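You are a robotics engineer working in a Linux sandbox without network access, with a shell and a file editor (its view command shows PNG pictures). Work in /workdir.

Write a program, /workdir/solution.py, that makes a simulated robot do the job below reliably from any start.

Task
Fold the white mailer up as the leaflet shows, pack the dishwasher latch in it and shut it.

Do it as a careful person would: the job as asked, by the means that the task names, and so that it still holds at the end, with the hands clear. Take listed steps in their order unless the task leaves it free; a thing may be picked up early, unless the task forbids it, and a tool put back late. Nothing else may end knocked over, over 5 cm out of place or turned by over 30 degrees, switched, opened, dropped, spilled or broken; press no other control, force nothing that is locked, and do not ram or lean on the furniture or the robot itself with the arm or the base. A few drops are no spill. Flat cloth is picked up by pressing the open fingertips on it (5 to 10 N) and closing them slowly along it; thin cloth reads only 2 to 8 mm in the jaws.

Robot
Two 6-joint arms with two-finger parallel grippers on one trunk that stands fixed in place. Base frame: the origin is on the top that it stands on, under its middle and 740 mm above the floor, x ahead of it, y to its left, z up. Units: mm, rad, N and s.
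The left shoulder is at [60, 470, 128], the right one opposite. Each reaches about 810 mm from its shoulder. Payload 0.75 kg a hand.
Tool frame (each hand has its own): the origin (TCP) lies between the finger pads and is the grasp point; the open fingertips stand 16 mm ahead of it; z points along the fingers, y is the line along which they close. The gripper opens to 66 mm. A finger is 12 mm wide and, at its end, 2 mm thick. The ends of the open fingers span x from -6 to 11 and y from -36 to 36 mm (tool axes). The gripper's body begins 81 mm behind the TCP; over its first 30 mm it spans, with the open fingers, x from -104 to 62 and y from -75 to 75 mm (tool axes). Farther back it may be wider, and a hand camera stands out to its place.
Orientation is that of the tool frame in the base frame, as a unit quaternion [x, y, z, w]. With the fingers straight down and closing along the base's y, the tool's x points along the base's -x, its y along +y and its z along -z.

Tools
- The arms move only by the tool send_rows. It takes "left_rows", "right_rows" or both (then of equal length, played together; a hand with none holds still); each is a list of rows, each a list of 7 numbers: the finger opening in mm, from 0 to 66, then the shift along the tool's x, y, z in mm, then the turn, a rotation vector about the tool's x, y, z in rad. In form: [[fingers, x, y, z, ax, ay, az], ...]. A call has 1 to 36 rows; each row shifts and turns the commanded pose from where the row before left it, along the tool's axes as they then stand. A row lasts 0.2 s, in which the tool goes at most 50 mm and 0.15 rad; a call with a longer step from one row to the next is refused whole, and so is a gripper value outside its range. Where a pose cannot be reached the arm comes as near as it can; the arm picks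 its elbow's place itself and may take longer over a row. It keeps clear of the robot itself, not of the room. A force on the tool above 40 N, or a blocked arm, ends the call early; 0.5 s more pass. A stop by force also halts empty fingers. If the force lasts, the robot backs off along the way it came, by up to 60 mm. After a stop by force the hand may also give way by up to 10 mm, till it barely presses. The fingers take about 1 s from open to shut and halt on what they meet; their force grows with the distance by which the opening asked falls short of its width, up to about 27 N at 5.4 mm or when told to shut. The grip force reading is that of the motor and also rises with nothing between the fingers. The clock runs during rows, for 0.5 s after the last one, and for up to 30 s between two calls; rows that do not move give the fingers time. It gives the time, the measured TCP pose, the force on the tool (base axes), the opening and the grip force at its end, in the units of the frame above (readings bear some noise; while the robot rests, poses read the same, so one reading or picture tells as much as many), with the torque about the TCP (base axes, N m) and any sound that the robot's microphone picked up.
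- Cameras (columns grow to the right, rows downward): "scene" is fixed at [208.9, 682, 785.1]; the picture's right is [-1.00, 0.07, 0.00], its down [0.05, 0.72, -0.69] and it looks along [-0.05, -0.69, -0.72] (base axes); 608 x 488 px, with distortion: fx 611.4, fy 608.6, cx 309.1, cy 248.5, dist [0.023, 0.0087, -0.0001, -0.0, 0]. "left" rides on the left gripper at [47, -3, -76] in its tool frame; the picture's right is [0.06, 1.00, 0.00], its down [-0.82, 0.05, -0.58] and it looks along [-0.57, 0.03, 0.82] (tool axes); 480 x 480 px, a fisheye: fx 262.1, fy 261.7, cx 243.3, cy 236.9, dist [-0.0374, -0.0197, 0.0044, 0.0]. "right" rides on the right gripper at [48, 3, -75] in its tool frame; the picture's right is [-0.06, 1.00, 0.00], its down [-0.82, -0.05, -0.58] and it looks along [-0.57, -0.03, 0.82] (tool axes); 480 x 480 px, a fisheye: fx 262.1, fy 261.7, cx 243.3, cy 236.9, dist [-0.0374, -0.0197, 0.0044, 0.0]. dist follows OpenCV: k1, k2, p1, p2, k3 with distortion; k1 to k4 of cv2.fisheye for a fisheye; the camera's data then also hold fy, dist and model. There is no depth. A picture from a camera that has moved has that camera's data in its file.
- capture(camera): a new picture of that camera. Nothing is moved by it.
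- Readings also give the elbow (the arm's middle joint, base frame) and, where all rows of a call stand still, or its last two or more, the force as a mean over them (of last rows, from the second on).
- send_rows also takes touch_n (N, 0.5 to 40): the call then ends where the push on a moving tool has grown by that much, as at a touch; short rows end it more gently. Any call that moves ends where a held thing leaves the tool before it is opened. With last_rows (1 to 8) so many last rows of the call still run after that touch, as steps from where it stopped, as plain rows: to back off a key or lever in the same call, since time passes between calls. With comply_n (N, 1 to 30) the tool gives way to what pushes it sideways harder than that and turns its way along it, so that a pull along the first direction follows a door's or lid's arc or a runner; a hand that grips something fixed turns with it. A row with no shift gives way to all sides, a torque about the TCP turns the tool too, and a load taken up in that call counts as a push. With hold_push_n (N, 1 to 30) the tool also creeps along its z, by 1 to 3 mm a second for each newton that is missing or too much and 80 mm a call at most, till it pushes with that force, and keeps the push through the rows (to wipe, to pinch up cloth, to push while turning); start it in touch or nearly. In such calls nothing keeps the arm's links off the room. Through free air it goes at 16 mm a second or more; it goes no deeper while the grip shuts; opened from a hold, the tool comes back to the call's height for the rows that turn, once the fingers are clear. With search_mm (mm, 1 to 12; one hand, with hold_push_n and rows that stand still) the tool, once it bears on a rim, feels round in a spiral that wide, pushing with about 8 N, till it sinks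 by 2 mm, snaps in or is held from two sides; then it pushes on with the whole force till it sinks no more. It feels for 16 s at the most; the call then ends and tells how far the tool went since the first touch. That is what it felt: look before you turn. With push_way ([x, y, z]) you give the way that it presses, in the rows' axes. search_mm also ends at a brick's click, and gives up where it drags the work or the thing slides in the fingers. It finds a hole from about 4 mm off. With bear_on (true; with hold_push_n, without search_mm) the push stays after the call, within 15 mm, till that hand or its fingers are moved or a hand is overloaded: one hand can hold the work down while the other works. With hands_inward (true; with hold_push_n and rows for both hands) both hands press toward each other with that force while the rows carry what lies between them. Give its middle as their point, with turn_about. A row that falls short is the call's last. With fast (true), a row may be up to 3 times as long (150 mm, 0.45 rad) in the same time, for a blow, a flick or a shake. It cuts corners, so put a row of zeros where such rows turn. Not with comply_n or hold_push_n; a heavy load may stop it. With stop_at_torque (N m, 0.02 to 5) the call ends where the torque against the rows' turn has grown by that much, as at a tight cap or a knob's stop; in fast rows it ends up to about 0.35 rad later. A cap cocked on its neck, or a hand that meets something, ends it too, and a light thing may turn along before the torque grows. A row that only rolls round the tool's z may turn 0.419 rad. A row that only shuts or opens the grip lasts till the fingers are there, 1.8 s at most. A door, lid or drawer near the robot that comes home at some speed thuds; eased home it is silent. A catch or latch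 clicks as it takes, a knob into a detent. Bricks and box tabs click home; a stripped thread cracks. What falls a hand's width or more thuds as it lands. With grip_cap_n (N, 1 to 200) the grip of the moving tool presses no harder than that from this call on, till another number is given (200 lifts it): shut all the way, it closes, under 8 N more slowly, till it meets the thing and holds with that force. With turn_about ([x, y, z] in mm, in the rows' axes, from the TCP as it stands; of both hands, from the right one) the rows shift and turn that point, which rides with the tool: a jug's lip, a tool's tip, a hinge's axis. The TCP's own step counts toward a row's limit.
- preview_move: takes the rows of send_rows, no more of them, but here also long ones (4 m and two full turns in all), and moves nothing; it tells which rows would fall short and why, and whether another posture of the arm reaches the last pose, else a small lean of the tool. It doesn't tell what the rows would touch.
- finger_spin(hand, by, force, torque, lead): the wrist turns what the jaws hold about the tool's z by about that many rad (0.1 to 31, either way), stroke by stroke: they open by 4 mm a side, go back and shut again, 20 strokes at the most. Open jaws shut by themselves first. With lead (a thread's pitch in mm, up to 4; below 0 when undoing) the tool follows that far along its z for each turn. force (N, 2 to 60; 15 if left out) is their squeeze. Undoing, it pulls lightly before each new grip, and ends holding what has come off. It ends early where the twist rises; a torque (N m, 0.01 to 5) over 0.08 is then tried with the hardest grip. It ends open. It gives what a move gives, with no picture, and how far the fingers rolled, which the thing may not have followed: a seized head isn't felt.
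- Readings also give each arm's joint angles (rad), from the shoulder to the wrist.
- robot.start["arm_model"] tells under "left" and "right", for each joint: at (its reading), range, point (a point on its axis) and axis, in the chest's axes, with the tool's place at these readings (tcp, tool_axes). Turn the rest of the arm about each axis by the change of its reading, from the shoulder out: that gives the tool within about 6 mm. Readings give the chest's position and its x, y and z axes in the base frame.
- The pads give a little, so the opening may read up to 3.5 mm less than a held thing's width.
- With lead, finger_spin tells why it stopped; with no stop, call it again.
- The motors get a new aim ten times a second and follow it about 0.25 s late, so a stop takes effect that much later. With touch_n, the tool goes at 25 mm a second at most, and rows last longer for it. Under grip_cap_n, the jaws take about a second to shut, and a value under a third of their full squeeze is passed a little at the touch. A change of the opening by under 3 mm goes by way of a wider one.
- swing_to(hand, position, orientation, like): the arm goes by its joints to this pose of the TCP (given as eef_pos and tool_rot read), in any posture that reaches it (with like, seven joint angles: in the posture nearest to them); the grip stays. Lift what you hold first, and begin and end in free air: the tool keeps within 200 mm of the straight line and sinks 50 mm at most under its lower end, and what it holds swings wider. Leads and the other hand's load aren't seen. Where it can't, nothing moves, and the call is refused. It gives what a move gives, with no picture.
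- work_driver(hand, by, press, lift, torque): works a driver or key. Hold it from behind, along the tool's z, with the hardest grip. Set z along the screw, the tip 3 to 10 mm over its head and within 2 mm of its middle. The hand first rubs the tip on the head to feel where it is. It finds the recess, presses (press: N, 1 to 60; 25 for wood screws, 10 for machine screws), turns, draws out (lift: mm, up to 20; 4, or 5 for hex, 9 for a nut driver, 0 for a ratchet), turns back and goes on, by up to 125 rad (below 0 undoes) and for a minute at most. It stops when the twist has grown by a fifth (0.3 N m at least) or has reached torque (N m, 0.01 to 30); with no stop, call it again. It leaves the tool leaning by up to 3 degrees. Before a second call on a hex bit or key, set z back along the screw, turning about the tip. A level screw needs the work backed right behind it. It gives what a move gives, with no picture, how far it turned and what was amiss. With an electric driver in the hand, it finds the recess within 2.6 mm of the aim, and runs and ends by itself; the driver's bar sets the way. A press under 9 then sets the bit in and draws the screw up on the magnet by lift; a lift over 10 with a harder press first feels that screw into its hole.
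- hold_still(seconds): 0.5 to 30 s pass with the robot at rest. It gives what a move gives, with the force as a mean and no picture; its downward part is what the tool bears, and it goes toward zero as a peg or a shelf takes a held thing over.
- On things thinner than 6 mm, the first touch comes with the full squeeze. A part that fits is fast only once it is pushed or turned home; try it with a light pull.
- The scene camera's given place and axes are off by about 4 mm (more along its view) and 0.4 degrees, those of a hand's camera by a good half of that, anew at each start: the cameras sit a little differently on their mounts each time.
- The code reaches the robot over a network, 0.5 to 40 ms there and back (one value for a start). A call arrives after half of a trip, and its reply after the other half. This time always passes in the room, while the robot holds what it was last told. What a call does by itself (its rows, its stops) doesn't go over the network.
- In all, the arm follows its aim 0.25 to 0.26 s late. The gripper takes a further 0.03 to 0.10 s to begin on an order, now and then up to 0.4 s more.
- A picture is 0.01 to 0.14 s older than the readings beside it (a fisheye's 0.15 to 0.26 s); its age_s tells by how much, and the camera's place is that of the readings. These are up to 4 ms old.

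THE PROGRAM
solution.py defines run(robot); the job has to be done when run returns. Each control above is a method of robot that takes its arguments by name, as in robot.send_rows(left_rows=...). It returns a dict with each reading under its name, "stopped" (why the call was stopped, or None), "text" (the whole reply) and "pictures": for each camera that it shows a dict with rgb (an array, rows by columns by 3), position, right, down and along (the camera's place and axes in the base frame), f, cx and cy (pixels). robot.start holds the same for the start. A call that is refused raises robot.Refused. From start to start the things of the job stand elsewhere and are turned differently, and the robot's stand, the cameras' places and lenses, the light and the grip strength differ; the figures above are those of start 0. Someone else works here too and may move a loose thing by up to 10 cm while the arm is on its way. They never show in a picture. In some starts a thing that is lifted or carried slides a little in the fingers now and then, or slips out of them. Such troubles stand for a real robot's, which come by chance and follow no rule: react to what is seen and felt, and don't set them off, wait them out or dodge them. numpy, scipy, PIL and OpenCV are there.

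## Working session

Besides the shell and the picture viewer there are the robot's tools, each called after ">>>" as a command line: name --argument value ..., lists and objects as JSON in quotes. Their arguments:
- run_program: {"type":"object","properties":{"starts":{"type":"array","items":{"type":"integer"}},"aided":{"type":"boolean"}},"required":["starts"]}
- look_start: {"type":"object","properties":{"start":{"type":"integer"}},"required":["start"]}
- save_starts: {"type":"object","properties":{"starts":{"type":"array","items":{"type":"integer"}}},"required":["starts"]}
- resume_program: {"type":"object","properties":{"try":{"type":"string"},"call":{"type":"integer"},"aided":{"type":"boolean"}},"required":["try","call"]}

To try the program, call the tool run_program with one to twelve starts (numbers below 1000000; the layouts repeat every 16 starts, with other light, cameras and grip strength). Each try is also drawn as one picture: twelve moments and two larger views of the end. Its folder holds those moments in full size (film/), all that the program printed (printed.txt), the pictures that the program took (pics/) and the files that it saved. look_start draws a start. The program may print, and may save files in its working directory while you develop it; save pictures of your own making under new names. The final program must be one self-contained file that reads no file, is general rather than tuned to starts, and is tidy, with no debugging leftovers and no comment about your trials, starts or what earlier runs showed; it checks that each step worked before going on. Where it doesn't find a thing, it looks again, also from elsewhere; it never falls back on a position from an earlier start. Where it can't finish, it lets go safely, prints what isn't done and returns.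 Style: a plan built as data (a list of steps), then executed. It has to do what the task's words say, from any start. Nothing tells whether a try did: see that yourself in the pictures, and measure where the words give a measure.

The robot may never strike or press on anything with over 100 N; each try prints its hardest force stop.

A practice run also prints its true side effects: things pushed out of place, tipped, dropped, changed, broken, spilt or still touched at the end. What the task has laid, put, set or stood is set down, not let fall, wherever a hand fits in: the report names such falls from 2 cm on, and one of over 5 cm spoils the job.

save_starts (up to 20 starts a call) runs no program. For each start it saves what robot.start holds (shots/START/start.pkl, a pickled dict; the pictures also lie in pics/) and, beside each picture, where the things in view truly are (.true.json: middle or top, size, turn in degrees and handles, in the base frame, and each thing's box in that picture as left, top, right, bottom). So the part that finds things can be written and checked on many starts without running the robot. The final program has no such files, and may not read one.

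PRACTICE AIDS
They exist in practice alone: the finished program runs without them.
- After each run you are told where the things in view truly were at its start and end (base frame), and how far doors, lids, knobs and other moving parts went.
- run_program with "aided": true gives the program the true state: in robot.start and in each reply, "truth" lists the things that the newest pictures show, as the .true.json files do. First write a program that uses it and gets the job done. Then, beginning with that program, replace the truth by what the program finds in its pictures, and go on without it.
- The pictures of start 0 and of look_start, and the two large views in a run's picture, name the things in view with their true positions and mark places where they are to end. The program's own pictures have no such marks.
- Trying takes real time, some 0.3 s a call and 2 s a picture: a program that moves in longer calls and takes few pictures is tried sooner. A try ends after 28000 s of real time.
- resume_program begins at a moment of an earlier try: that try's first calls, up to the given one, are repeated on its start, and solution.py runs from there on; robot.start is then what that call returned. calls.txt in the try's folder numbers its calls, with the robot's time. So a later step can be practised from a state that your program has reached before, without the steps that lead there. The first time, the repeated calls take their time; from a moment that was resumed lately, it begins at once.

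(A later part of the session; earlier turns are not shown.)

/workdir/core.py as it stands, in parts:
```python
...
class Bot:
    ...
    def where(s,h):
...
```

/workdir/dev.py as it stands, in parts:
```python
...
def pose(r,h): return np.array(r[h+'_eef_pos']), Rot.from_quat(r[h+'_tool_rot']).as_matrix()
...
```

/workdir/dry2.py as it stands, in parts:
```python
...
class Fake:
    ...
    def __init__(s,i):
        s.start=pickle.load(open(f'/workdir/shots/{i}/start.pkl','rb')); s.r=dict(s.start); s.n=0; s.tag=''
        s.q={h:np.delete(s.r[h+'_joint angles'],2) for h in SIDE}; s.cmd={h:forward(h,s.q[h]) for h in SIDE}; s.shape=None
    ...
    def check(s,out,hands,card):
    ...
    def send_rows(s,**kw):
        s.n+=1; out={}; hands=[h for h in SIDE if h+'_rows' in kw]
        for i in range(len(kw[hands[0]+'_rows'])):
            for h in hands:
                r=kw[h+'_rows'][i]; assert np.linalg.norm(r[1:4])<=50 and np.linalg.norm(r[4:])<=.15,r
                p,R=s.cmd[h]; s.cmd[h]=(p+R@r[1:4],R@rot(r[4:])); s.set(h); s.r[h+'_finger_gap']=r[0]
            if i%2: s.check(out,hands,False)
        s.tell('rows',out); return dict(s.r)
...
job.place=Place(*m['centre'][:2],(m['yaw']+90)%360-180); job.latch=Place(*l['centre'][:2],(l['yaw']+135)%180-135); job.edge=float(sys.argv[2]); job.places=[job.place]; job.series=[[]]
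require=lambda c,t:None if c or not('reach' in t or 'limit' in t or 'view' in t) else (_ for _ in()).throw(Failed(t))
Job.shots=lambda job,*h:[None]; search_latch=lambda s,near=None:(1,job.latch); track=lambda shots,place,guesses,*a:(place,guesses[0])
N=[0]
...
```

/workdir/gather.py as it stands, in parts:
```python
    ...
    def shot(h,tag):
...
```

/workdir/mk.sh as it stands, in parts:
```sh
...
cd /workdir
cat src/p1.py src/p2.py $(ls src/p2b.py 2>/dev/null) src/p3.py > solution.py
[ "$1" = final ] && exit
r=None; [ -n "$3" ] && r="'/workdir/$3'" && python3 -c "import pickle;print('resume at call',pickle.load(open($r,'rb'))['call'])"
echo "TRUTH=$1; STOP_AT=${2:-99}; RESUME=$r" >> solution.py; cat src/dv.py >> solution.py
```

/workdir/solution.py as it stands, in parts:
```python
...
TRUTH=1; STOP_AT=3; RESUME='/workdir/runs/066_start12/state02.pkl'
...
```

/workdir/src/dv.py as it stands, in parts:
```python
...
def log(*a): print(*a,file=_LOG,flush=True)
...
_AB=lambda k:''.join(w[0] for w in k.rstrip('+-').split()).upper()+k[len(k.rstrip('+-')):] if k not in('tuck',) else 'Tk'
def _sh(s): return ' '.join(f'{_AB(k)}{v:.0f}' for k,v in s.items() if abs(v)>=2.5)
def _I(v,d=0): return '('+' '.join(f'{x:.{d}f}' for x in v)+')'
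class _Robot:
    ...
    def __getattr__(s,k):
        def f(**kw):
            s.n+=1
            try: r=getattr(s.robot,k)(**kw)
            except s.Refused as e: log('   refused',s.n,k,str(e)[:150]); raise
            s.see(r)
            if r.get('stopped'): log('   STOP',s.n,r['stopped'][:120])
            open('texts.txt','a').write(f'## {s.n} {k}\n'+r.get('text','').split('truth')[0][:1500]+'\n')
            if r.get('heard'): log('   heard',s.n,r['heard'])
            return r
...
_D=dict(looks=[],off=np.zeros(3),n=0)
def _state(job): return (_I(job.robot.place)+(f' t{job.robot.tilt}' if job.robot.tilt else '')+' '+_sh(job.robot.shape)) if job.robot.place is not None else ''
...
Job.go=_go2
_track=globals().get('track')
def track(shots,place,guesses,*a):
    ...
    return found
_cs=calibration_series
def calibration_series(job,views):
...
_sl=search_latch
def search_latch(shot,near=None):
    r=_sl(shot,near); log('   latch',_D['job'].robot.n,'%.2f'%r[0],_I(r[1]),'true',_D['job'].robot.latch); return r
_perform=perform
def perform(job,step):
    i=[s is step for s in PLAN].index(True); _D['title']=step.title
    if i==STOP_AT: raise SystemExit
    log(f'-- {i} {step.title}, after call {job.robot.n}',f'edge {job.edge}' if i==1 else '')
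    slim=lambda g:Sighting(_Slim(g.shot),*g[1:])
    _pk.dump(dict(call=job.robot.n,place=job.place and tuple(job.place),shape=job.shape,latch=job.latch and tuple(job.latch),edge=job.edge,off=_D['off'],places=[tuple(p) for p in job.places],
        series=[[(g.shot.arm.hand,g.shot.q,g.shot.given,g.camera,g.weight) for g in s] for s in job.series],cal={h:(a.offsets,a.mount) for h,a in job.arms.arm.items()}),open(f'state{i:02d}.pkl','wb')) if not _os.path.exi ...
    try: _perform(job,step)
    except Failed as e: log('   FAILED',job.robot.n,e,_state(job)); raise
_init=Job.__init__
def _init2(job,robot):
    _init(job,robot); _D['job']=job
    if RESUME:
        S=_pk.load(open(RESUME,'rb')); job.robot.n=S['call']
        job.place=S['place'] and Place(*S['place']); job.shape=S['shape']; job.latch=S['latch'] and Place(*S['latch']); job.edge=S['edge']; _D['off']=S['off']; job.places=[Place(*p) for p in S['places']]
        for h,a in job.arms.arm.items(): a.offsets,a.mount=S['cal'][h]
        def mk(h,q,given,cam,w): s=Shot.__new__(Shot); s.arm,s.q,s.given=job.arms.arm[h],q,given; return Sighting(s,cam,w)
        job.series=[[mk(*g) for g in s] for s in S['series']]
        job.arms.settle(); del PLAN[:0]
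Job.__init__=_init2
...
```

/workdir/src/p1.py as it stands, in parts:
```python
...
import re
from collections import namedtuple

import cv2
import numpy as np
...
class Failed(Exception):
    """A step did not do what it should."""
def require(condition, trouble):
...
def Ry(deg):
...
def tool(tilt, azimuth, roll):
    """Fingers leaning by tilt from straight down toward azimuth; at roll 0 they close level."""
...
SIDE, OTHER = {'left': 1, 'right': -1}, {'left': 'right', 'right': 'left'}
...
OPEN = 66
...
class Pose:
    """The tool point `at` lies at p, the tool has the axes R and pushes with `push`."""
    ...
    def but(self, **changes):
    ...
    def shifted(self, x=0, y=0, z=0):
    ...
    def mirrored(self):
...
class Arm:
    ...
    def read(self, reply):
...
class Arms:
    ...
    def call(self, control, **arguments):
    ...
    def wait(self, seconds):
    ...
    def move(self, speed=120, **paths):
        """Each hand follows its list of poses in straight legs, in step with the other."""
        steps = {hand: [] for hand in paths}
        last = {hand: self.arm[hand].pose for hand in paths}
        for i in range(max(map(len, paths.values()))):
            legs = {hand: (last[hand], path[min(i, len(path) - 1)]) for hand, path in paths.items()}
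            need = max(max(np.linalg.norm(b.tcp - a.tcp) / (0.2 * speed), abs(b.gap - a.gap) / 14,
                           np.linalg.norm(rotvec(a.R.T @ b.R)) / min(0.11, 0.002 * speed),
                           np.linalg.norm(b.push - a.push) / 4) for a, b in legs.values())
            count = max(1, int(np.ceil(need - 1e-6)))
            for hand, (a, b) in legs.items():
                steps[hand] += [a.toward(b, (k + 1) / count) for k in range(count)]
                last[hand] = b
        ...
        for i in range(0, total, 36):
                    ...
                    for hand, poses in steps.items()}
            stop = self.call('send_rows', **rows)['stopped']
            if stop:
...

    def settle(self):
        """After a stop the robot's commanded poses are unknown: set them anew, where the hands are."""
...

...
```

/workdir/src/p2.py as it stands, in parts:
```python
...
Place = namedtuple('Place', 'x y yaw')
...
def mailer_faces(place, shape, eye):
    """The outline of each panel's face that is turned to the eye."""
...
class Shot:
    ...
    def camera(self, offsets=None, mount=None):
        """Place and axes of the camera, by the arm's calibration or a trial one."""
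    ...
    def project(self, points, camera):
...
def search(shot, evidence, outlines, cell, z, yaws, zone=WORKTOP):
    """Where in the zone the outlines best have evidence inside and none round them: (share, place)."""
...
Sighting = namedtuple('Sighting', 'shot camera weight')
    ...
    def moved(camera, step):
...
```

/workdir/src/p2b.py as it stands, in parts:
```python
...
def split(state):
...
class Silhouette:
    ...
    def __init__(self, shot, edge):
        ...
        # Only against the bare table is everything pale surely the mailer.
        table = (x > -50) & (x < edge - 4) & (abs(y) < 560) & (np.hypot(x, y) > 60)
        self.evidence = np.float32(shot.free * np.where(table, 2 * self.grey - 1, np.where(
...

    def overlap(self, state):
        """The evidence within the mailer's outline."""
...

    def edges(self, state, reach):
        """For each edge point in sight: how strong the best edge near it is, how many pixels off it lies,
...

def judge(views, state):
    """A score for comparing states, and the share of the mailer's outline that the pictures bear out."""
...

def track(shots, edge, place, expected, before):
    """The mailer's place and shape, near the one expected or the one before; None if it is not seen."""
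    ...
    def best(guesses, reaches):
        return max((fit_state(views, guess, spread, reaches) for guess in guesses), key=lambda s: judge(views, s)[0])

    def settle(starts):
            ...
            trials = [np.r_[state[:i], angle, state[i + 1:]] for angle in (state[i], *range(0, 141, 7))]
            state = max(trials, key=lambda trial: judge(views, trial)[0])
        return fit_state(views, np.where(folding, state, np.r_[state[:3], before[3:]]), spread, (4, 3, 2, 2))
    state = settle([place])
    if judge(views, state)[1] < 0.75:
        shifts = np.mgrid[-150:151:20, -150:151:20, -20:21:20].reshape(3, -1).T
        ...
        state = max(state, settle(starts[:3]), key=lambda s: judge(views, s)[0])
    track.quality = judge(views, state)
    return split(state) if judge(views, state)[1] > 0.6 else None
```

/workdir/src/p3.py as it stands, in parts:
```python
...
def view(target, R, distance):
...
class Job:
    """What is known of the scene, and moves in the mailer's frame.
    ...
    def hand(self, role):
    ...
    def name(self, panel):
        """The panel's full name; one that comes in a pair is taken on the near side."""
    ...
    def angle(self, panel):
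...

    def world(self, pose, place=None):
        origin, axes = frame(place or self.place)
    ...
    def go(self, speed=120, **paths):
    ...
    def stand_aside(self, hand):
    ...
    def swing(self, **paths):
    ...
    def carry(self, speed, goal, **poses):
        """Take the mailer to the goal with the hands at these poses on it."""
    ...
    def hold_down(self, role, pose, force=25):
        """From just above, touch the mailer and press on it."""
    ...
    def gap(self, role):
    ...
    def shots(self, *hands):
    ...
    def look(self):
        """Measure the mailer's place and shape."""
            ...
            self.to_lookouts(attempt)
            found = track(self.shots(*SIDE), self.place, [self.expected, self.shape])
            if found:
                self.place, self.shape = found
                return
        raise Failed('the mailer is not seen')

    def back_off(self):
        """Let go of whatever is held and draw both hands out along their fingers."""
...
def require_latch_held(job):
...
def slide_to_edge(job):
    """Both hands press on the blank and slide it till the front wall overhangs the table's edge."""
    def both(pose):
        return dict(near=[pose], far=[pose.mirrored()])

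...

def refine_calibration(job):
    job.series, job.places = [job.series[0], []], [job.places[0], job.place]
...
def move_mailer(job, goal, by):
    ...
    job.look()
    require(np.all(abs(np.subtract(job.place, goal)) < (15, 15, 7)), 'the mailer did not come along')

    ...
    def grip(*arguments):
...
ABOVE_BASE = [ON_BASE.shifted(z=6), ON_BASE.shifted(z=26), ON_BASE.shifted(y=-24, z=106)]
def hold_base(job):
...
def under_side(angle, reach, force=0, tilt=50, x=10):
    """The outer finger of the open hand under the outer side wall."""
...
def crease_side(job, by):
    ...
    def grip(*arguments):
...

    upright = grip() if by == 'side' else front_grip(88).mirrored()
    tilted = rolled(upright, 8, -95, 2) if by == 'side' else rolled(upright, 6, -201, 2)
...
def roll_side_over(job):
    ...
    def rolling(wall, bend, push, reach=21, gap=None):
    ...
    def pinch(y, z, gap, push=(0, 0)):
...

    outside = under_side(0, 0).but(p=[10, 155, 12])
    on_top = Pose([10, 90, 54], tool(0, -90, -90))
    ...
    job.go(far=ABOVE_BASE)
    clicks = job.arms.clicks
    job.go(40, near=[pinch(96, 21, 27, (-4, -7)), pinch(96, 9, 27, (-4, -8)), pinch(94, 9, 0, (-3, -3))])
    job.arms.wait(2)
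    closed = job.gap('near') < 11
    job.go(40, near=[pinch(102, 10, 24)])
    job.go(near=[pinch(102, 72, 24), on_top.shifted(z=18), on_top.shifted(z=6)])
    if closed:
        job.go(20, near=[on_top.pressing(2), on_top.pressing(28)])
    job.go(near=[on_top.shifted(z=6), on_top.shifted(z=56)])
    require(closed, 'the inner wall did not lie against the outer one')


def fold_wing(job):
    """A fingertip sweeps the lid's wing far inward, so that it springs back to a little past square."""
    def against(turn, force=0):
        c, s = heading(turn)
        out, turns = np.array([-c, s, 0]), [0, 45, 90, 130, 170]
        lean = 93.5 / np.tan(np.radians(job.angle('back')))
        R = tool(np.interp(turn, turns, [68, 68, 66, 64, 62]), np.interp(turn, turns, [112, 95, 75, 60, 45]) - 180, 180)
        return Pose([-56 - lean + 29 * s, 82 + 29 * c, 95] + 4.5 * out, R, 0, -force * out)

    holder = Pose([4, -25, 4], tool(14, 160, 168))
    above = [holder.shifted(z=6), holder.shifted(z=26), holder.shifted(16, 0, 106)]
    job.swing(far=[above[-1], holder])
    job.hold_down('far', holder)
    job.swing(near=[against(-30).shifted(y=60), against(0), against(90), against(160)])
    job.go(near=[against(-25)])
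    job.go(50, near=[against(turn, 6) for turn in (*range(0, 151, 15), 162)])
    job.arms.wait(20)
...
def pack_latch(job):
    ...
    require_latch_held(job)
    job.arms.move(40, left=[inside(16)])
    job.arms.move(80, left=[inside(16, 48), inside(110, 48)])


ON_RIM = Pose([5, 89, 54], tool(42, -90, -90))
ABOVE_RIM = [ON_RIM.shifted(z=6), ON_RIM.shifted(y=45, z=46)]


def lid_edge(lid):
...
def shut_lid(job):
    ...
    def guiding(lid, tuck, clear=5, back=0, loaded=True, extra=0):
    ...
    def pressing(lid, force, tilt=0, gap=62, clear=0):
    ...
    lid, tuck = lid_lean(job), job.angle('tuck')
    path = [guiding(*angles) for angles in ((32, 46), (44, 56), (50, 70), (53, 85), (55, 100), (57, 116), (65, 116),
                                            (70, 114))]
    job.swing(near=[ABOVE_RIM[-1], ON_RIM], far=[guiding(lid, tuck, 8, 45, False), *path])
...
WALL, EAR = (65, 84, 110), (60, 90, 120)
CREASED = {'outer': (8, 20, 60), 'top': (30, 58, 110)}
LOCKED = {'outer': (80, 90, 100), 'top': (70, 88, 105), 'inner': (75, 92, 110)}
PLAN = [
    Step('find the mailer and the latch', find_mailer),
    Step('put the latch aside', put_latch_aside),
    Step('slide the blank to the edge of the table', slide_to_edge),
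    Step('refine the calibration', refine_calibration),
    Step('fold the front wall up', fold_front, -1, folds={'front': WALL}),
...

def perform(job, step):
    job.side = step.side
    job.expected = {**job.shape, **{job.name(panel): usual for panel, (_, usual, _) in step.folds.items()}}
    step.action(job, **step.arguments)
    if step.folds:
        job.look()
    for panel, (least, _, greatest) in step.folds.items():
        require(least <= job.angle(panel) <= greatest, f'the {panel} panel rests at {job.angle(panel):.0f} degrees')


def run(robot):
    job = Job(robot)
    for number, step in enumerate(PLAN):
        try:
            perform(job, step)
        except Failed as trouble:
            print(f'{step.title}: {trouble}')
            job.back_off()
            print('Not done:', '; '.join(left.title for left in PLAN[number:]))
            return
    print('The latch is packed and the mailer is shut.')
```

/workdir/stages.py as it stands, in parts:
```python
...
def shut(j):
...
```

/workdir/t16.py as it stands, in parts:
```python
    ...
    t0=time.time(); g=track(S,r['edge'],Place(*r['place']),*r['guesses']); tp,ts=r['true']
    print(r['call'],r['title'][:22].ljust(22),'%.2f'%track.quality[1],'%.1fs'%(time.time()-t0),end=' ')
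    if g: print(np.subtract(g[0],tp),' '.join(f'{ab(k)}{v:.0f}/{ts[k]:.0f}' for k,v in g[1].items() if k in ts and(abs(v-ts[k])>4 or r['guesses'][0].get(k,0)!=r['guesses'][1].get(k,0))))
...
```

```bash
cd /workdir; python3 - <<'E'
s=open('src/p1.py').read()
a=s.index("            stop = self.call('send_rows'"); b=s.index("    def settle(self)")
s=s[:a]+'''            reply = self.call('send_rows', **rows)
            stop, short = reply['stopped'], re.search(r'out of reach.*short by ([\\d.]+) mm', reply['text'])
            if stop or short:
                # A flap that brushes both fingers counts as a held thing, so that stop is no failure.
                require(not stop or 'left the tool' in stop, f'the move was stopped: {stop}')
                require(not short or float(short[1]) < 8, 'a pose is out of reach')
                self.settle()
                if idle:
                    self.move(**idle)
                row = re.search(r'row (\\d+)', stop or short[0])
                done = i + max(1, int(row[1]) - bool(stop) if row else 1)
                if done < total:
                    self.move(speed, **{hand: poses[done:] for hand, poses in steps.items()})
                return

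'''+s[b:]
open('src/p1.py','w').write(s)

s=open('src/p2b.py').read()
s=s.replace("(np.hypot(x, y) > 60)","(np.hypot(x + 30, y) > 90)")
a=s.index("    def overlap(self"); b=s.index("    def edges(self")
s=s[:a]+'''    def mask(self, state):
        mask = np.zeros(self.evidence.shape, np.uint8)
        for face in mailer_faces(*split(state), self.camera[0]):
            cv2.fillPoly(mask, [np.int32(self.shot.project(face, self.camera) * 16)], 1, shift=4)
        return mask

    def overlap(self, state):
        return self.evidence[self.mask(state) > 0].sum()

    def agreement(self, state):
        """The pixels in and round the mailer's outline that bear the state out, and those that speak against it."""
        mask = self.mask(state)
        inside, around = self.evidence[mask > 0], self.evidence[cv2.dilate(mask, np.ones((31, 31))) > mask]
        return inside.clip(0).sum(), around.clip(0).sum() - inside.clip(None, 0).sum()

'''+s[b:]
a=s.index("def judge("); b=s.index("def track(")
s=s[:a]+'''def score(views, state):
    strength, offset, _, length, rim = (np.concatenate(part) for part in zip(*(v.edges(state, 1.5) for v in views)))
    support = strength * np.exp(-0.5 * (offset / 1.5) ** 2)
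    return sum(view.overlap(state) for view in views) + 40 * (support - np.where(rim, 0.4, 0.2)) @ length


def likeness(views, state):
    pro, contra = np.sum([view.agreement(state) for view in views], 0)
    return pro / (pro + contra + 100)


'''+s[b:]
s=s.replace("judge(views, s)[0]","score(views, s)").replace("judge(views, trial)[0]","score(views, trial)")
s=s.replace("judge(views, state)[1] < 0.75","likeness(views, state) < 0.85").replace("judge(views, state)[1] > 0.6","likeness(views, state) > 0.78").replace("    track.quality = judge(views, state)\n","    track.quality = likeness(views, state)\n")
open('src/p2b.py','w').write(s)

s=open('src/p3.py').read()
s=s.replace("found = track(self.shots(*SIDE), self.place, [self.expected, self.shape])","found = track(self.shots(*SIDE), self.edge, self.place, self.expected, self.shape)")
s=s.replace("                self.place, self.shape = found\n","                self.place, self.shape = found\n                self.expected = self.shape\n")
s=s.replace('''    def world(self, pose''','''    def named(self, angles):
        return {**self.shape, **{self.name(panel): angle for panel, angle in angles.items()}}

    def lies_at(self, place, tolerance):
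        return np.all(abs(np.subtract(self.place, place)) < tolerance)

    def world(self, pose''')
a=s.index("    def both(pose):\n        return dict(near=[pose]"); b=s.index("def refine_calibration")
s=s[:a]+'''    shift = np.clip(-130 - job.place.y, 0, 55)  # keeps the right hand away from its own shoulder
    tip = Pose([30, 110, 4], tool(15, -90, -90))
    tips = dict(near=tip.shifted(y=shift), far=tip.mirrored().shifted(y=shift))

    def both(z=0, force=0):
        return {role: [pose.shifted(z=z).pressing(force)] for role, pose in tips.items()}

    goal = Place(job.edge - np.interp(job.edge, [260, 410], [58, 88]), -165, 0)
    job.swing(**both(70))
    job.go(80, **both(6))
    job.go(30, **both(force=8))
    job.carry(40, goal, **{role: pose.pressing(8) for role, pose in tips.items()})
    job.go(30, **both(4))
    job.go(**both(70))
    job.look()
    require(job.lies_at(goal, (10, 30, 7)), 'the blank did not come along')


'''+s[b:]
s=s.replace("require(np.all(abs(np.subtract(job.place, goal)) < (15, 15, 7)),","require(job.lies_at(goal, (15, 15, 7)),")
s=s.replace('''    upright = grip() if by''','''    if job.angle('top') > 28:
        return
    upright = grip() if by''')
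a=s.index("    outside = under_side(0, 0)"); b=s.index("def fold_wing")
s=s[:a]+'''    clicks = job.arms.clicks
    if job.angle('top') + job.angle('inner') < 155:
        outside = under_side(0, 0).but(p=[10, 155, 12])
        job.swing(near=[outside.shifted(y=45, z=90), outside, under_side(88, 42), pinch(96, 9, 27)])
        hold_base(job)
        job.go(near=[outside.shifted(y=45, z=63), outside])
        job.go(60, near=[under_side(14, 43)] + [under_side(angle, 42, 4) for angle in (30, 45, 60, 75, 88)])
        job.go(40, near=[rolling(86, 64, (-5, 0), 40, 46), rolling(85, 82, (-3, -4), 35, 46),
                         rolling(84, 98, (-1, -8), gap=46), rolling(84, 120, (-1, -9))])
        job.go(far=ABOVE_BASE)
        job.go(40, near=[pinch(96, 21, 27, (-4, -7)), pinch(96, 9, 27, (-4, -8)), pinch(94, 9, 0, (-3, -3))])
        job.arms.wait(2)
        require(6 < job.gap('near') < 11, 'the inner wall does not lie against the outer one')
        job.go(40, near=[pinch(102, 10, 24)])
        job.go(near=[pinch(102, 75, 24), pinch(102, 95, 24).shifted(x=25)])
    job.stand_aside(job.hand('far'))
    for x in (20, 5, 32):
        on_top = Pose([x, 88.5, 54], Ry(18) @ tool(0, -90, 0))
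        job.swing(near=[on_top.shifted(20, 0, 40), on_top])
        job.hold_down('near', on_top, 28)
        job.go(near=[on_top.shifted(z=6), on_top.shifted(20, 0, 56)])
        if job.arms.clicks > clicks:
            job.shape = job.expected
            return
    raise Failed('the tabs did not click home')


'''+s[b:]
s=s.replace('''    job.arms.move(40, left=[inside(16)])
    job.arms.move(80, left=[inside(16, 48), inside(110, 48)])
''','''    job.arms.move(40, left=[inside(16)])
    require_latch_held(job)
    job.arms.move(80, left=[inside(16, 48), inside(110, 48), inside(130, OPEN)])
    search_latch(job.shots('left')[0], job.place)
    place = job.place
    job.look()
    require(job.lies_at(place, (12, 12, 8)), 'the box has moved')
''')
s=s.replace('''    path = [guiding(*angles) for angles in ((32, 46), (44, 56), (50, 70), (53, 85), (55, 100), (57, 116), (65, 116),
                                            (70, 114))]''','''    path = [guiding(*np.maximum(angles, (lid + 2, tuck + 2)))
            for angles in ((32, 46), (44, 56), (50, 70), (53, 85), (55, 100), (57, 116), (65, 116), (70, 114))]''')
s=s.replace("LOCKED = {'outer': (80, 90, 100), 'top': (70, 88, 105), 'inner': (75, 92, 110)}","LOCKED = {'outer': (78, 90, 102), 'top': (60, 87, 120), 'inner': (60, 93, 120),\n          'front ear': (60, 90, 120), 'back ear': (60, 90, 120)}")
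s=s.replace("CREASED = {'outer': (8, 20, 60), 'top': (30, 58, 110)}","CREASED = {'outer': (5, 19, 80), 'top': (28, 58, 125)}")
a=s.index("def perform(")
s=s[:a]+'''def perform(job, step):
    job.side = step.side
    job.expected = job.named({panel: usual for panel, (_, usual, _) in step.folds.items()})
    step.action(job, **step.arguments)
    if step.folds:
        job.look()
    for panel, (least, _, greatest) in step.folds.items():
        require(least <= job.angle(panel) <= greatest, f'the {panel} panel rests at {job.angle(panel):.0f} degrees')


def recover(job, number, place):
    """Before a step is tried again: free the hands, look, and fetch the mailer back if it has been moved."""
    job.back_off()
    if number > 0:
        job.look()
        placings = [step for step in PLAN[:number + 1] if step.action in (slide_to_edge, move_mailer)]
        if placings and placings[-1] is not PLAN[number] and not job.lies_at(place, (15, 25, 10)):
            perform(job, placings[-1])


def run(robot):
    job = Job(robot)
    for number, step in enumerate(PLAN):
        place = job.place
        for attempt in range(TRIES):
            try:
                if attempt:
                    recover(job, number, place)
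                perform(job, step)
                break
            except Failed as trouble:
                print(f'Trying to {step.title}: {trouble}.')
        else:
            with suppress(Failed):
                job.back_off()
            print('Not done:', '; '.join(left.title for left in PLAN[number:]))
            return
    print('The latch is packed and the mailer is shut.')
'''
s=s.replace("PLAN = [","TRIES = 3\nPLAN = [",1)
open('src/p3.py','w').write(s)
s=open('src/p1.py').read()
s=s.replace("from collections import namedtuple\n","from collections import namedtuple\nfrom contextlib import suppress\n")
open('src/p1.py','w').write(s)

s=open('src/dv.py').read()
a=s.index("_track=globals()"); b=s.index("_cs=calibration_series")
s=s[:a]+'''_track=track
def track(shots,edge,place,*guesses):
    job=_D['job']; R=job.robot; t0=_tm.time()
    rec=dict(call=R.n,title=_D['title'],place=tuple(place),guesses=guesses,true=(R.place,dict(R.shape)),edge=job.edge,shots=[(s.arm.hand,s.q,s.arm.offsets,s.arm.mount,s.lens) for s in shots])
    _pk.dump(rec,open(f'look{R.n:03d}.pkl','wb'))
    found=_track(shots,edge,place,*guesses); q=track.quality
    if R.place is None: log('   saw',R.n,'q%.2f'%q,found and _I(found[0])+' '+_sh(found[1])); return found
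    err=np.subtract(found[0],R.place) if found else np.full(3,99); bad={k:(v,R.shape[k]) for k,v in (found[1] if found else {}).items() if k in R.shape and abs(v-R.shape[k])>7}
    log('   saw',R.n,'q%.2f'%q,'err',_I(err,1),*[f'{_AB(k)}{a:.0f}/{b:.0f}' for k,(a,b) in bad.items()],'| true',_state(job))
    if TRUTH and (abs(err-_D['off']).max()>6 or any(abs(a-b)>25 for a,b in bad.values())):
        log('   OVERRIDE'); return Place(*(R.place+_D['off'])),{**guesses[0],**R.shape}
    return found
'''+s[b:]
s=s.replace("            if r.get('heard'):","            if 'out of reach' in r.get('text',''): log('   SHORT',s.n,re.search('.*out of reach.*',r['text'])[0][:150])\n            if r.get('heard'):")
s=s.replace("r=_sl(shot,near); log(","r=_sl(shot,near); _pk.dump(dict(shots=[(shot.arm.hand,shot.q,shot.arm.offsets,shot.arm.mount,shot.lens)],near=near and tuple(near),true=_D['job'].robot.latch),open(f'latch{_D[\"job\"].robot.n:03d}{shot.arm.hand[0]}{abs(shot.q[0]):.2f}.pkl','wb')); log(")
s=s.replace("    slim=lambda g:Sighting(_Slim(g.shot),*g[1:])\n","")
s=s.replace("job.arms.settle(); del PLAN[:0]","job.expected=job.shape; job.arms.settle()")
s=s.replace("_init=Job.__init__","_rec=recover\ndef recover(job,*a):\n    try: _rec(job,*a)\n    except Failed as e: log('   RECOVER FAILED',job.robot.n,e); raise\n_init=Job.__init__")
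open('src/dv.py','w').write(s)

s=open('dry2.py').read()
s=s.replace("track=lambda shots,place,guesses,*a:(place,guesses[0])","track=lambda shots,edge,place,e,b:(place,e)")
s=s.replace("s.r=dict(s.start); s.n=0","s.r=dict(s.start,text='',heard='click'); s.n=0")
s=s.replace("if i%2: s.check(out,hands,False)","if i%2: s.check(out,hands,False); 'pack' in s.tag and s.check(out,hands,True)")
s=s.replace("'view' in t)","'no view' in t)")
open('dry2.py','w').write(s)
E
sed -i 's/track.quality\[1\]/track.quality/' t16.py; python3 t16.py runs/066_start9 | cut -c1-40 | tr '\n' ' ' | grep -o " 0\.[0-9]* " | tr -d '\n'; echo; for a in "9 366" "12 269"; do python3 dry2.py $a | grep -v "fold_front rows.*table\|crease_side rows.*limit 5 [345]"; done
```

```text
 0.98  0.98  0.99  0.98  0.98  0.98  0.98  0.98  0.98  0.98  0.98  0.96  0.96  0.96  0.96 
  0 _fm 19 views
  3 refine_calibration 10 views
FAIL 10 roll_side_over the left hand cannot reach
  18 pack_latch rows 326: l inner+ finger1_0 13
FAIL 18 pack_latch the left hand cannot reach
  20 shut_lid SWING l 347: l inner+ finger1_0 4
  20 shut_lid SWING r 350: r pole  4
  20 shut_lid rows 353: r pole  14
dry done 362 calls
  0 _fm 18 views
  3 refine_calibration 9 views
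FAIL 10 roll_side_over the left hand cannot reach
  18 pack_latch rows 323: l inner+ finger1_0 13
FAIL 18 pack_latch the left hand cannot reach
  20 shut_lid SWING l 344: l inner+ finger1_0 4
  20 shut_lid SWING r 347: r pole  4
  20 shut_lid rows 350: r pole  14
dry done 359 calls
```

```bash
cd /workdir; ls; wc -l src/*; cat mk.sh; cat src/p1*
```

```text
__pycache__
clr.py
coll.py
core.py
d.sh
dev.py
dry.py
dry2.py
fit0.py
gather.py
geo.py
job.py
kin.py
l.sh
lf.sh
lg.sh
lk.py
ll.sh
mk.sh
model.py
mont.py
pics
runs
shots
solution.py
src
stages.py
start0
t1.py
t10.py
t11.py
t12.py
t13.py
t14.py
t15.py
t16.py
t2.py
t3.py
t4.py
t5.py
t6.py
t7.sh
t8.py
t9.py
tmp
vt.py
   94 src/dv.py
  344 src/p1.py
  300 src/p2.py
  174 src/p2b.py
  638 src/p3.py
 1550 total
#!/bin/bash
# mk.sh final | mk.sh TRUTH(0/1) STOP_AT [RESUME state file]
cd /workdir
cat src/p1.py src/p2.py $(ls src/p2b.py 2>/dev/null) src/p3.py > solution.py
[ "$1" = final ] && exit
r=None; [ -n "$3" ] && r="'/workdir/$3'" && python3 -c "import pickle;print('resume at call',pickle.load(open($r,'rb'))['call'])"
echo "TRUTH=$1; STOP_AT=${2:-99}; RESUME=$r" >> solution.py; cat src/dv.py >> solution.py
"""Fold the white mailer, pack the dishwasher latch in it and shut it.

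Lengths are mm, forces N and angles degrees (joint angles rad). The hand cameras find the
mailer, calibrate the arms on it and check every step. PLAN, at the end, lists the steps.
"""
import re
from collections import namedtuple
from contextlib import suppress

import cv2
import numpy as np
from scipy.optimize import least_squares
from scipy.spatial.distance import cdist
from scipy.spatial.transform import Rotation


class Failed(Exception):
    """A step did not do what it should."""


def require(condition, trouble):
    if not condition:
        raise Failed(trouble)


# ---------------------------------------------------------------- geometry

def heading(deg):
    return np.array([np.cos(np.radians(deg)), np.sin(np.radians(deg))])


def rot(vector):
    return cv2.Rodrigues(np.asarray(vector, float))[0]


def rotvec(matrix):
    return Rotation.from_matrix(matrix).as_rotvec()


def Rx(deg):
    return rot([np.radians(deg), 0, 0])


def Ry(deg):
    return rot([0, np.radians(deg), 0])


def Rz(deg):
    return rot([0, 0, np.radians(deg)])


def tool(tilt, azimuth, roll):
    """Fingers leaning by tilt from straight down toward azimuth; at roll 0 they close level."""
    return Rz(azimuth) @ Ry(180 - tilt) @ Rz(roll)


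# ---------------------------------------------------------------- arms

SIDE, OTHER = {'left': 1, 'right': -1}, {'left': 'right', 'right': 'left'}
UPPER_ARM, FOREARM, HAND, ELBOW_BEND = 305.9, 300.0, 200.0, 0.1961
LIMITS = np.array([[-3.05, 3.05], [-1.81, 1.22], [0.04, 3.10], [-3.05, 3.05], [-1.83, 2.19], [-3.05, 3.05]])
JOINT_GIVE = np.radians([0.14, 0.14, 0.25, 0.6, 0.6, 1.0])  # per N m
TIP = np.array([2.5, 0, 16])  # between the fingertips, in tool axes
OPEN = 66
ASIDE = (0.45, -0.05, 1.45)  # shoulder and elbow joints that hold the hand high and out of the way
POLE = np.array([(-0.27 * z, 0, z) for z in range(0, 500, 25)])  # the robot's trunk


def shoulder(hand):
    return np.array([60., 470 * SIDE[hand], 128])


def chain(hand, q):
    """TCP, tool axes, and a point on each joint's axis with that axis."""
    s = -SIDE[hand]
    base = shoulder(hand)
    R0 = rot([0, 0, s * q[0]])
    elbow = base + R0 @ rot([0, q[1] + ELBOW_BEND, 0])[:, 2] * UPPER_ARM
    R2 = R0 @ rot([0, q[1] + q[2], 0])
    wrist = elbow + R2[:, 2] * FOREARM
    R3 = R2 @ rot([0, 0, s * q[3]])
    R5 = R3 @ rot([0, q[4], 0]) @ rot([0, 0, s * q[5]])
    points = np.array([base, base, elbow, wrist, wrist, wrist])
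    axes = np.array([[0, 0, s], R0[:, 1], R0[:, 1], s * R2[:, 2], R3[:, 1], s * R5[:, 2]])
    return wrist + R5[:, 2] * HAND, R5, points, axes


def forward(hand, q):
    return chain(hand, q)[:2]


def inverse(hand, p, R):
    """The postures that put the TCP at p with the axes R."""
    s = -SIDE[hand]
    w = p - R[:, 2] * HAND - shoulder(hand)
    cosine = (w @ w - UPPER_ARM ** 2 - FOREARM ** 2) / (2 * UPPER_ARM * FOREARM)
    if abs(cosine) > 1:
        return []
    bend, azimuth = np.arccos(cosine), np.arctan2(w[1], w[0])
    lean = np.arctan2(np.hypot(w[0], w[1]), w[2]) - np.arctan2(FOREARM * np.sin(bend), UPPER_ARM + FOREARM * cosine)
    W = (rot([0, 0, azimuth]) @ rot([0, lean + bend, 0])).T @ R
    postures = [np.array([s * azimuth, lean - ELBOW_BEND, bend + ELBOW_BEND, s * np.arctan2(k * W[1, 2], k * W[0, 2]),
                          k * np.arccos(np.clip(W[2, 2], -1, 1)), s * np.arctan2(k * W[2, 1], -k * W[2, 0])])
                for k in (1, -1)]
    return [q for q in postures if leeway(q) >= 0]


def leeway(q):
    return min((q - LIMITS[:, 0]).min(), (LIMITS[:, 1] - q).min())


def nearest(postures, q):
    return min(postures, key=lambda other: abs(other - q).sum())


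def slack(hand, q):
    """How far each joint sags under the arm's weight, and how far it sticks by friction."""
    _, R, points, axes = chain(hand, q)
    masses = [(0.8, points[1:3].mean(0), 1), (0.8, points[2:4].mean(0), 3), (0.9, points[3] + R @ [-10, 0, 70], 5)]
    load = np.zeros(6)
    for mass, centre, last in masses:
        arm = centre - points
        load += (np.arange(6) <= last) * mass * 9.8e-3 * (axes[:, 1] * arm[:, 0] - axes[:, 0] * arm[:, 1])
    sag = np.array([0, 0.11, -0.4, 0, 0, 0]) + [0, 0.135, 0.265, 0.75, 0.5, 0] * load
    return np.radians(sag), np.radians([0.28, 0.16 + 0.072 * abs(load[1]), 0.48, 0.17, 0.13, 0.25])


def hull(hand, q, gap):
    """Centres and radii of balls that enclose the hand and the forearm."""
    p, R, points, _ = chain(hand, q)
    half = [(2, gap / 2 + 2, 10, 8), (2, gap / 2 + 8, -15, 17), (2, gap / 2 + 16, -48, 27), (-5, 45, -88, 35)]
    balls = np.array(half + [(x, -y, z, r) for x, y, z, r in half]
                     + [(-75, 0, -110, 48), (47, 0, -88, 30), (0, 0, -130, 42)])
    return np.vstack([p + balls[:, :3] @ R.T, np.linspace(points[2], points[3], 6)]), np.r_[balls[:, 3], [45] * 6]


def legs(hand, start, end):
    """The swing between two postures, cut into legs that stay near a straight line."""
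    track = np.array([forward(hand, q)[0] for q in np.linspace(start, end, 9)])
    bulge = np.linalg.norm(track - np.linspace(track[0], track[-1], 9), axis=1).max()
    if bulge < 170 and track[:, 2].min() > track[[0, -1], 2].min() - 40:
        return [end]
    middle = start + 0.45 * (end - start)
    return legs(hand, start, middle) + legs(hand, middle, end)


class Pose:
    """The tool point `at` lies at p, the tool has the axes R and pushes with `push`."""

    def __init__(self, p, R, gap=0, push=(0, 0, 0), at=TIP):
        self.p, self.R, self.gap = np.array(p, float), R, gap
        self.push, self.at = np.array(push, float), np.array(at, float)

    @property
    def tcp(self):
        return self.p - self.R @ self.at

    def but(self, **changes):
        return Pose(**{**vars(self), **changes})

    def shifted(self, x=0, y=0, z=0):
        return self.but(p=self.p + [x, y, z])

    def pressing(self, force):
        return self.but(push=(0, 0, -force))

    def turned(self, R):
        return Pose(R @ self.p, R @ self.R, self.gap, R @ self.push, self.at)

    def mirrored(self):
        S = np.diag([1., -1, 1])
        return Pose(S @ self.p, S @ self.R @ S, self.gap, S @ self.push, S @ self.at)

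    def toward(self, goal, share):
        start = self.tcp + self.R @ goal.at
        return Pose(start + (goal.p - start) * share, self.R @ rot(rotvec(self.R.T @ goal.R) * share),
                    self.gap + (goal.gap - self.gap) * share, self.push + (goal.push - self.push) * share, goal.at)


def finger(R, direction, gap):
    """The tip of that finger which lies toward the direction, in tool axes."""
    return TIP + [0, np.sign(R[:, 1] @ direction) * gap / 2, 0]


class Arm:
    """Turns wanted poses into commands that allow for sag, friction, load and the joints' offsets."""

    def __init__(self, hand, reply):
        self.hand = hand
        self.offsets = np.zeros(6)  # true minus read joint angles
        self.mount = np.zeros(6)  # true minus given place and turn of the camera
        self.read(reply)
        self.grip = OPEN if self.gap > 60 else max(0., self.gap)
        self.stay()

    def read(self, reply):
        q = np.delete(reply[self.hand + '_joint angles'], 2)
        R = Rotation.from_quat(reply[self.hand + '_tool_rot']).as_matrix()
        same = nearest(inverse(self.hand, np.array(reply[self.hand + '_eef_pos']), R) or [q], q)
        self.q = (q + same) / 2 if abs(same - q).max() < 0.004 else q
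        self.gap = reply[self.hand + '_finger_gap']

    def stay(self):
        """Aim at where the arm is; gives the joint command that keeps it there."""
        p, R = forward(self.hand, self.q + self.offsets)
        return self.aim(Pose(p + R @ TIP, R, self.grip), self.q, np.zeros(6))

    def aim(self, pose, q, drag, wind=0):
        sag, stick = slack(self.hand, q)
        joints = q - sag + stick * drag + wind
        self.pose, self.wanted, self.drag, self.wind = pose, q, drag, wind
        self.command = forward(self.hand, joints)
        return joints

    def row(self, pose):
        postures = inverse(self.hand, pose.tcp, pose.R)
        require(postures, f'the {self.hand} hand cannot reach')
        q = nearest(postures, self.wanted) - self.offsets
        require(abs(q - self.wanted).max() < 1, f'the {self.hand} wrist is at its limit')
        _, _, points, axes = chain(self.hand, q)
        wind = np.cross(axes, pose.p - points) @ pose.push / 1000 * JOINT_GIVE
        drag = np.clip(self.drag + (q + wind - self.wanted - self.wind) / np.radians(0.08), -1, 1)
        p, R = self.command
        self.aim(pose, q, drag, wind)
        if abs(pose.gap - self.grip) > 3.1 or pose.gap in (0, OPEN):  # smaller changes would open the jaws first
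            self.grip = float(np.clip(pose.gap, 0, OPEN))
        return [self.grip, *(R.T @ (self.command[0] - p)).tolist(), *rotvec(R.T @ self.command[1]).tolist()]

    def posture(self, path):
        """The posture for the path's first pose from which the rest is followed best, or None."""
        def merit(q):
            worst, twist = leeway(q), abs(q[3])
            for a, b in zip(path, path[1:]):
                for pose in (a.toward(b, share) for share in (0.25, 0.5, 0.75, 1)):
                    q, before = nearest(inverse(self.hand, pose.tcp, pose.R) or [q + 9], q), q
                    if abs(q - before).max() > 1.3:
                        return -1
                    worst = min(worst, leeway(q))
            return min(worst, 0.25) - 0.01 * twist
        return max(inverse(self.hand, path[0].tcp, path[0].R), key=merit, default=None)

    def miss(self):
        """Where the tool point is, less where it should be."""
        p, R = forward(self.hand, self.q + self.offsets)
        return p + R @ self.pose.at - self.pose.p


class Arms:
    """Both arms, moved through poses in the base frame."""

    def __init__(self, robot):
        self.robot = robot
        self.arm = {hand: Arm(hand, robot.start) for hand in SIDE}
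        self.clicks = 0

    def call(self, control, **arguments):
        try:
            reply = getattr(self.robot, control)(**arguments)
        except self.robot.Refused as refusal:
            raise Failed(f'{control} was refused: {refusal}')
        for arm in self.arm.values():
            arm.read(reply)
        self.clicks += str(reply.get('heard')).count('click')
        return reply

    def wait(self, seconds):
        self.call('hold_still', seconds=seconds)

    def move(self, speed=120, **paths):
        """Each hand follows its list of poses in straight legs, in step with the other."""
        steps = {hand: [] for hand in paths}
        last = {hand: self.arm[hand].pose for hand in paths}
        for i in range(max(map(len, paths.values()))):
            legs = {hand: (last[hand], path[min(i, len(path) - 1)]) for hand, path in paths.items()}
            need = max(max(np.linalg.norm(b.tcp - a.tcp) / (0.2 * speed), abs(b.gap - a.gap) / 14,
                           np.linalg.norm(rotvec(a.R.T @ b.R)) / min(0.11, 0.002 * speed),
                           np.linalg.norm(b.push - a.push) / 4) for a, b in legs.values())
            count = max(1, int(np.ceil(need - 1e-6)))
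            for hand, (a, b) in legs.items():
                steps[hand] += [a.toward(b, (k + 1) / count) for k in range(count)]
                last[hand] = b
        total = len(next(iter(steps.values())))
        for i in range(0, total, 36):
            idle = {hand: [arm.pose] for hand, arm in self.arm.items() if hand not in paths}
            rows = {hand + '_rows': [self.arm[hand].row(pose) for pose in poses[i:i + 36]]
                    for hand, poses in steps.items()}
            reply = self.call('send_rows', **rows)
            stop, short = reply['stopped'], re.search(r'out of reach.*short by ([\d.]+) mm', reply['text'])
            if stop or short:
                # A flap that brushes both fingers counts as a held thing, so that stop is no failure.
                require(not stop or 'left the tool' in stop, f'the move was stopped: {stop}')
                require(not short or float(short[1]) < 8, 'a pose is out of reach')
                self.settle()
                if idle:
                    self.move(**idle)
                row = re.search(r'row (\d+)', stop or short[0])
                done = i + max(1, int(row[1]) - bool(stop) if row else 1)
                if done < total:
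                    self.move(speed, **{hand: poses[done:] for hand, poses in steps.items()})
                return

    def settle(self):
        """After a stop the robot's commanded poses are unknown: set them anew, where the hands are."""
        for hand, arm in self.arm.items():
            self.send_joints(hand, arm.stay())

    def swing(self, hand, path, obstacles):
        """By the joints to the path's first pose, in a posture that suits the rest of it."""
        arm, goal = self.arm[hand], path[0]
        q = arm.posture(path)
        require(q is not None, f'the {hand} hand cannot reach')
        q = q - arm.offsets
        route = self.route(hand, q, obstacles)
        stations = [arm.q] + [station for a, b in zip(route, route[1:]) for station in legs(hand, a, b)]
        for station in stations[1:-1]:
            self.send_joints(hand, station - slack(hand, station)[0])
        self.send_joints(hand, arm.aim(goal.but(gap=arm.pose.gap), q, np.sign(q - stations[-2])))
        if goal.gap != arm.pose.gap:
            self.move(**{hand: [goal]})

    def route(self, hand, goal, obstacles):
        """The postures on the clearest way to the goal: straight, or by way of the arm drawn up or aside."""
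        arm, other = self.arm[hand], self.arm[OTHER[hand]]
        centres, radii = hull(other.hand, other.q + other.offsets, other.gap)
        centres, radii = np.vstack([centres, POLE, obstacles]), np.r_[radii, [25] * len(POLE), [4] * len(obstacles)]

        def clearance(route):
            balls = [hull(hand, q + arm.offsets, arm.gap) for a, b in zip(route, route[1:])
                     for q in np.linspace(a, b, 12)[1:]][:-1]
            return min(min((cdist(own, centres) - size[:, None] - radii).min(), (own[:, 2] - size).min())
                       for own, size in balls)

        def detours(q):
            return [[], [np.maximum(q - [0, 0.22, 0, 0, 0, 0], LIMITS[:, 0])], [np.r_[ASIDE, q[3:]]]]

        routes = [[arm.q, *first, *second, goal] for first in detours(arm.q) for second in detours(goal)]
        if clearance(routes[0]) > 20:
            return routes[0]
        return max(routes, key=lambda route: min(clearance(route), 20) - 2 * len(route))

    def send_joints(self, hand, joints):
        p, R = forward(hand, joints)
        self.call('swing_to', hand=hand, position=p.tolist(), orientation=Rotation.from_matrix(R).as_quat().tolist(),
                  like=np.insert(joints, 2, 0).tolist())
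```

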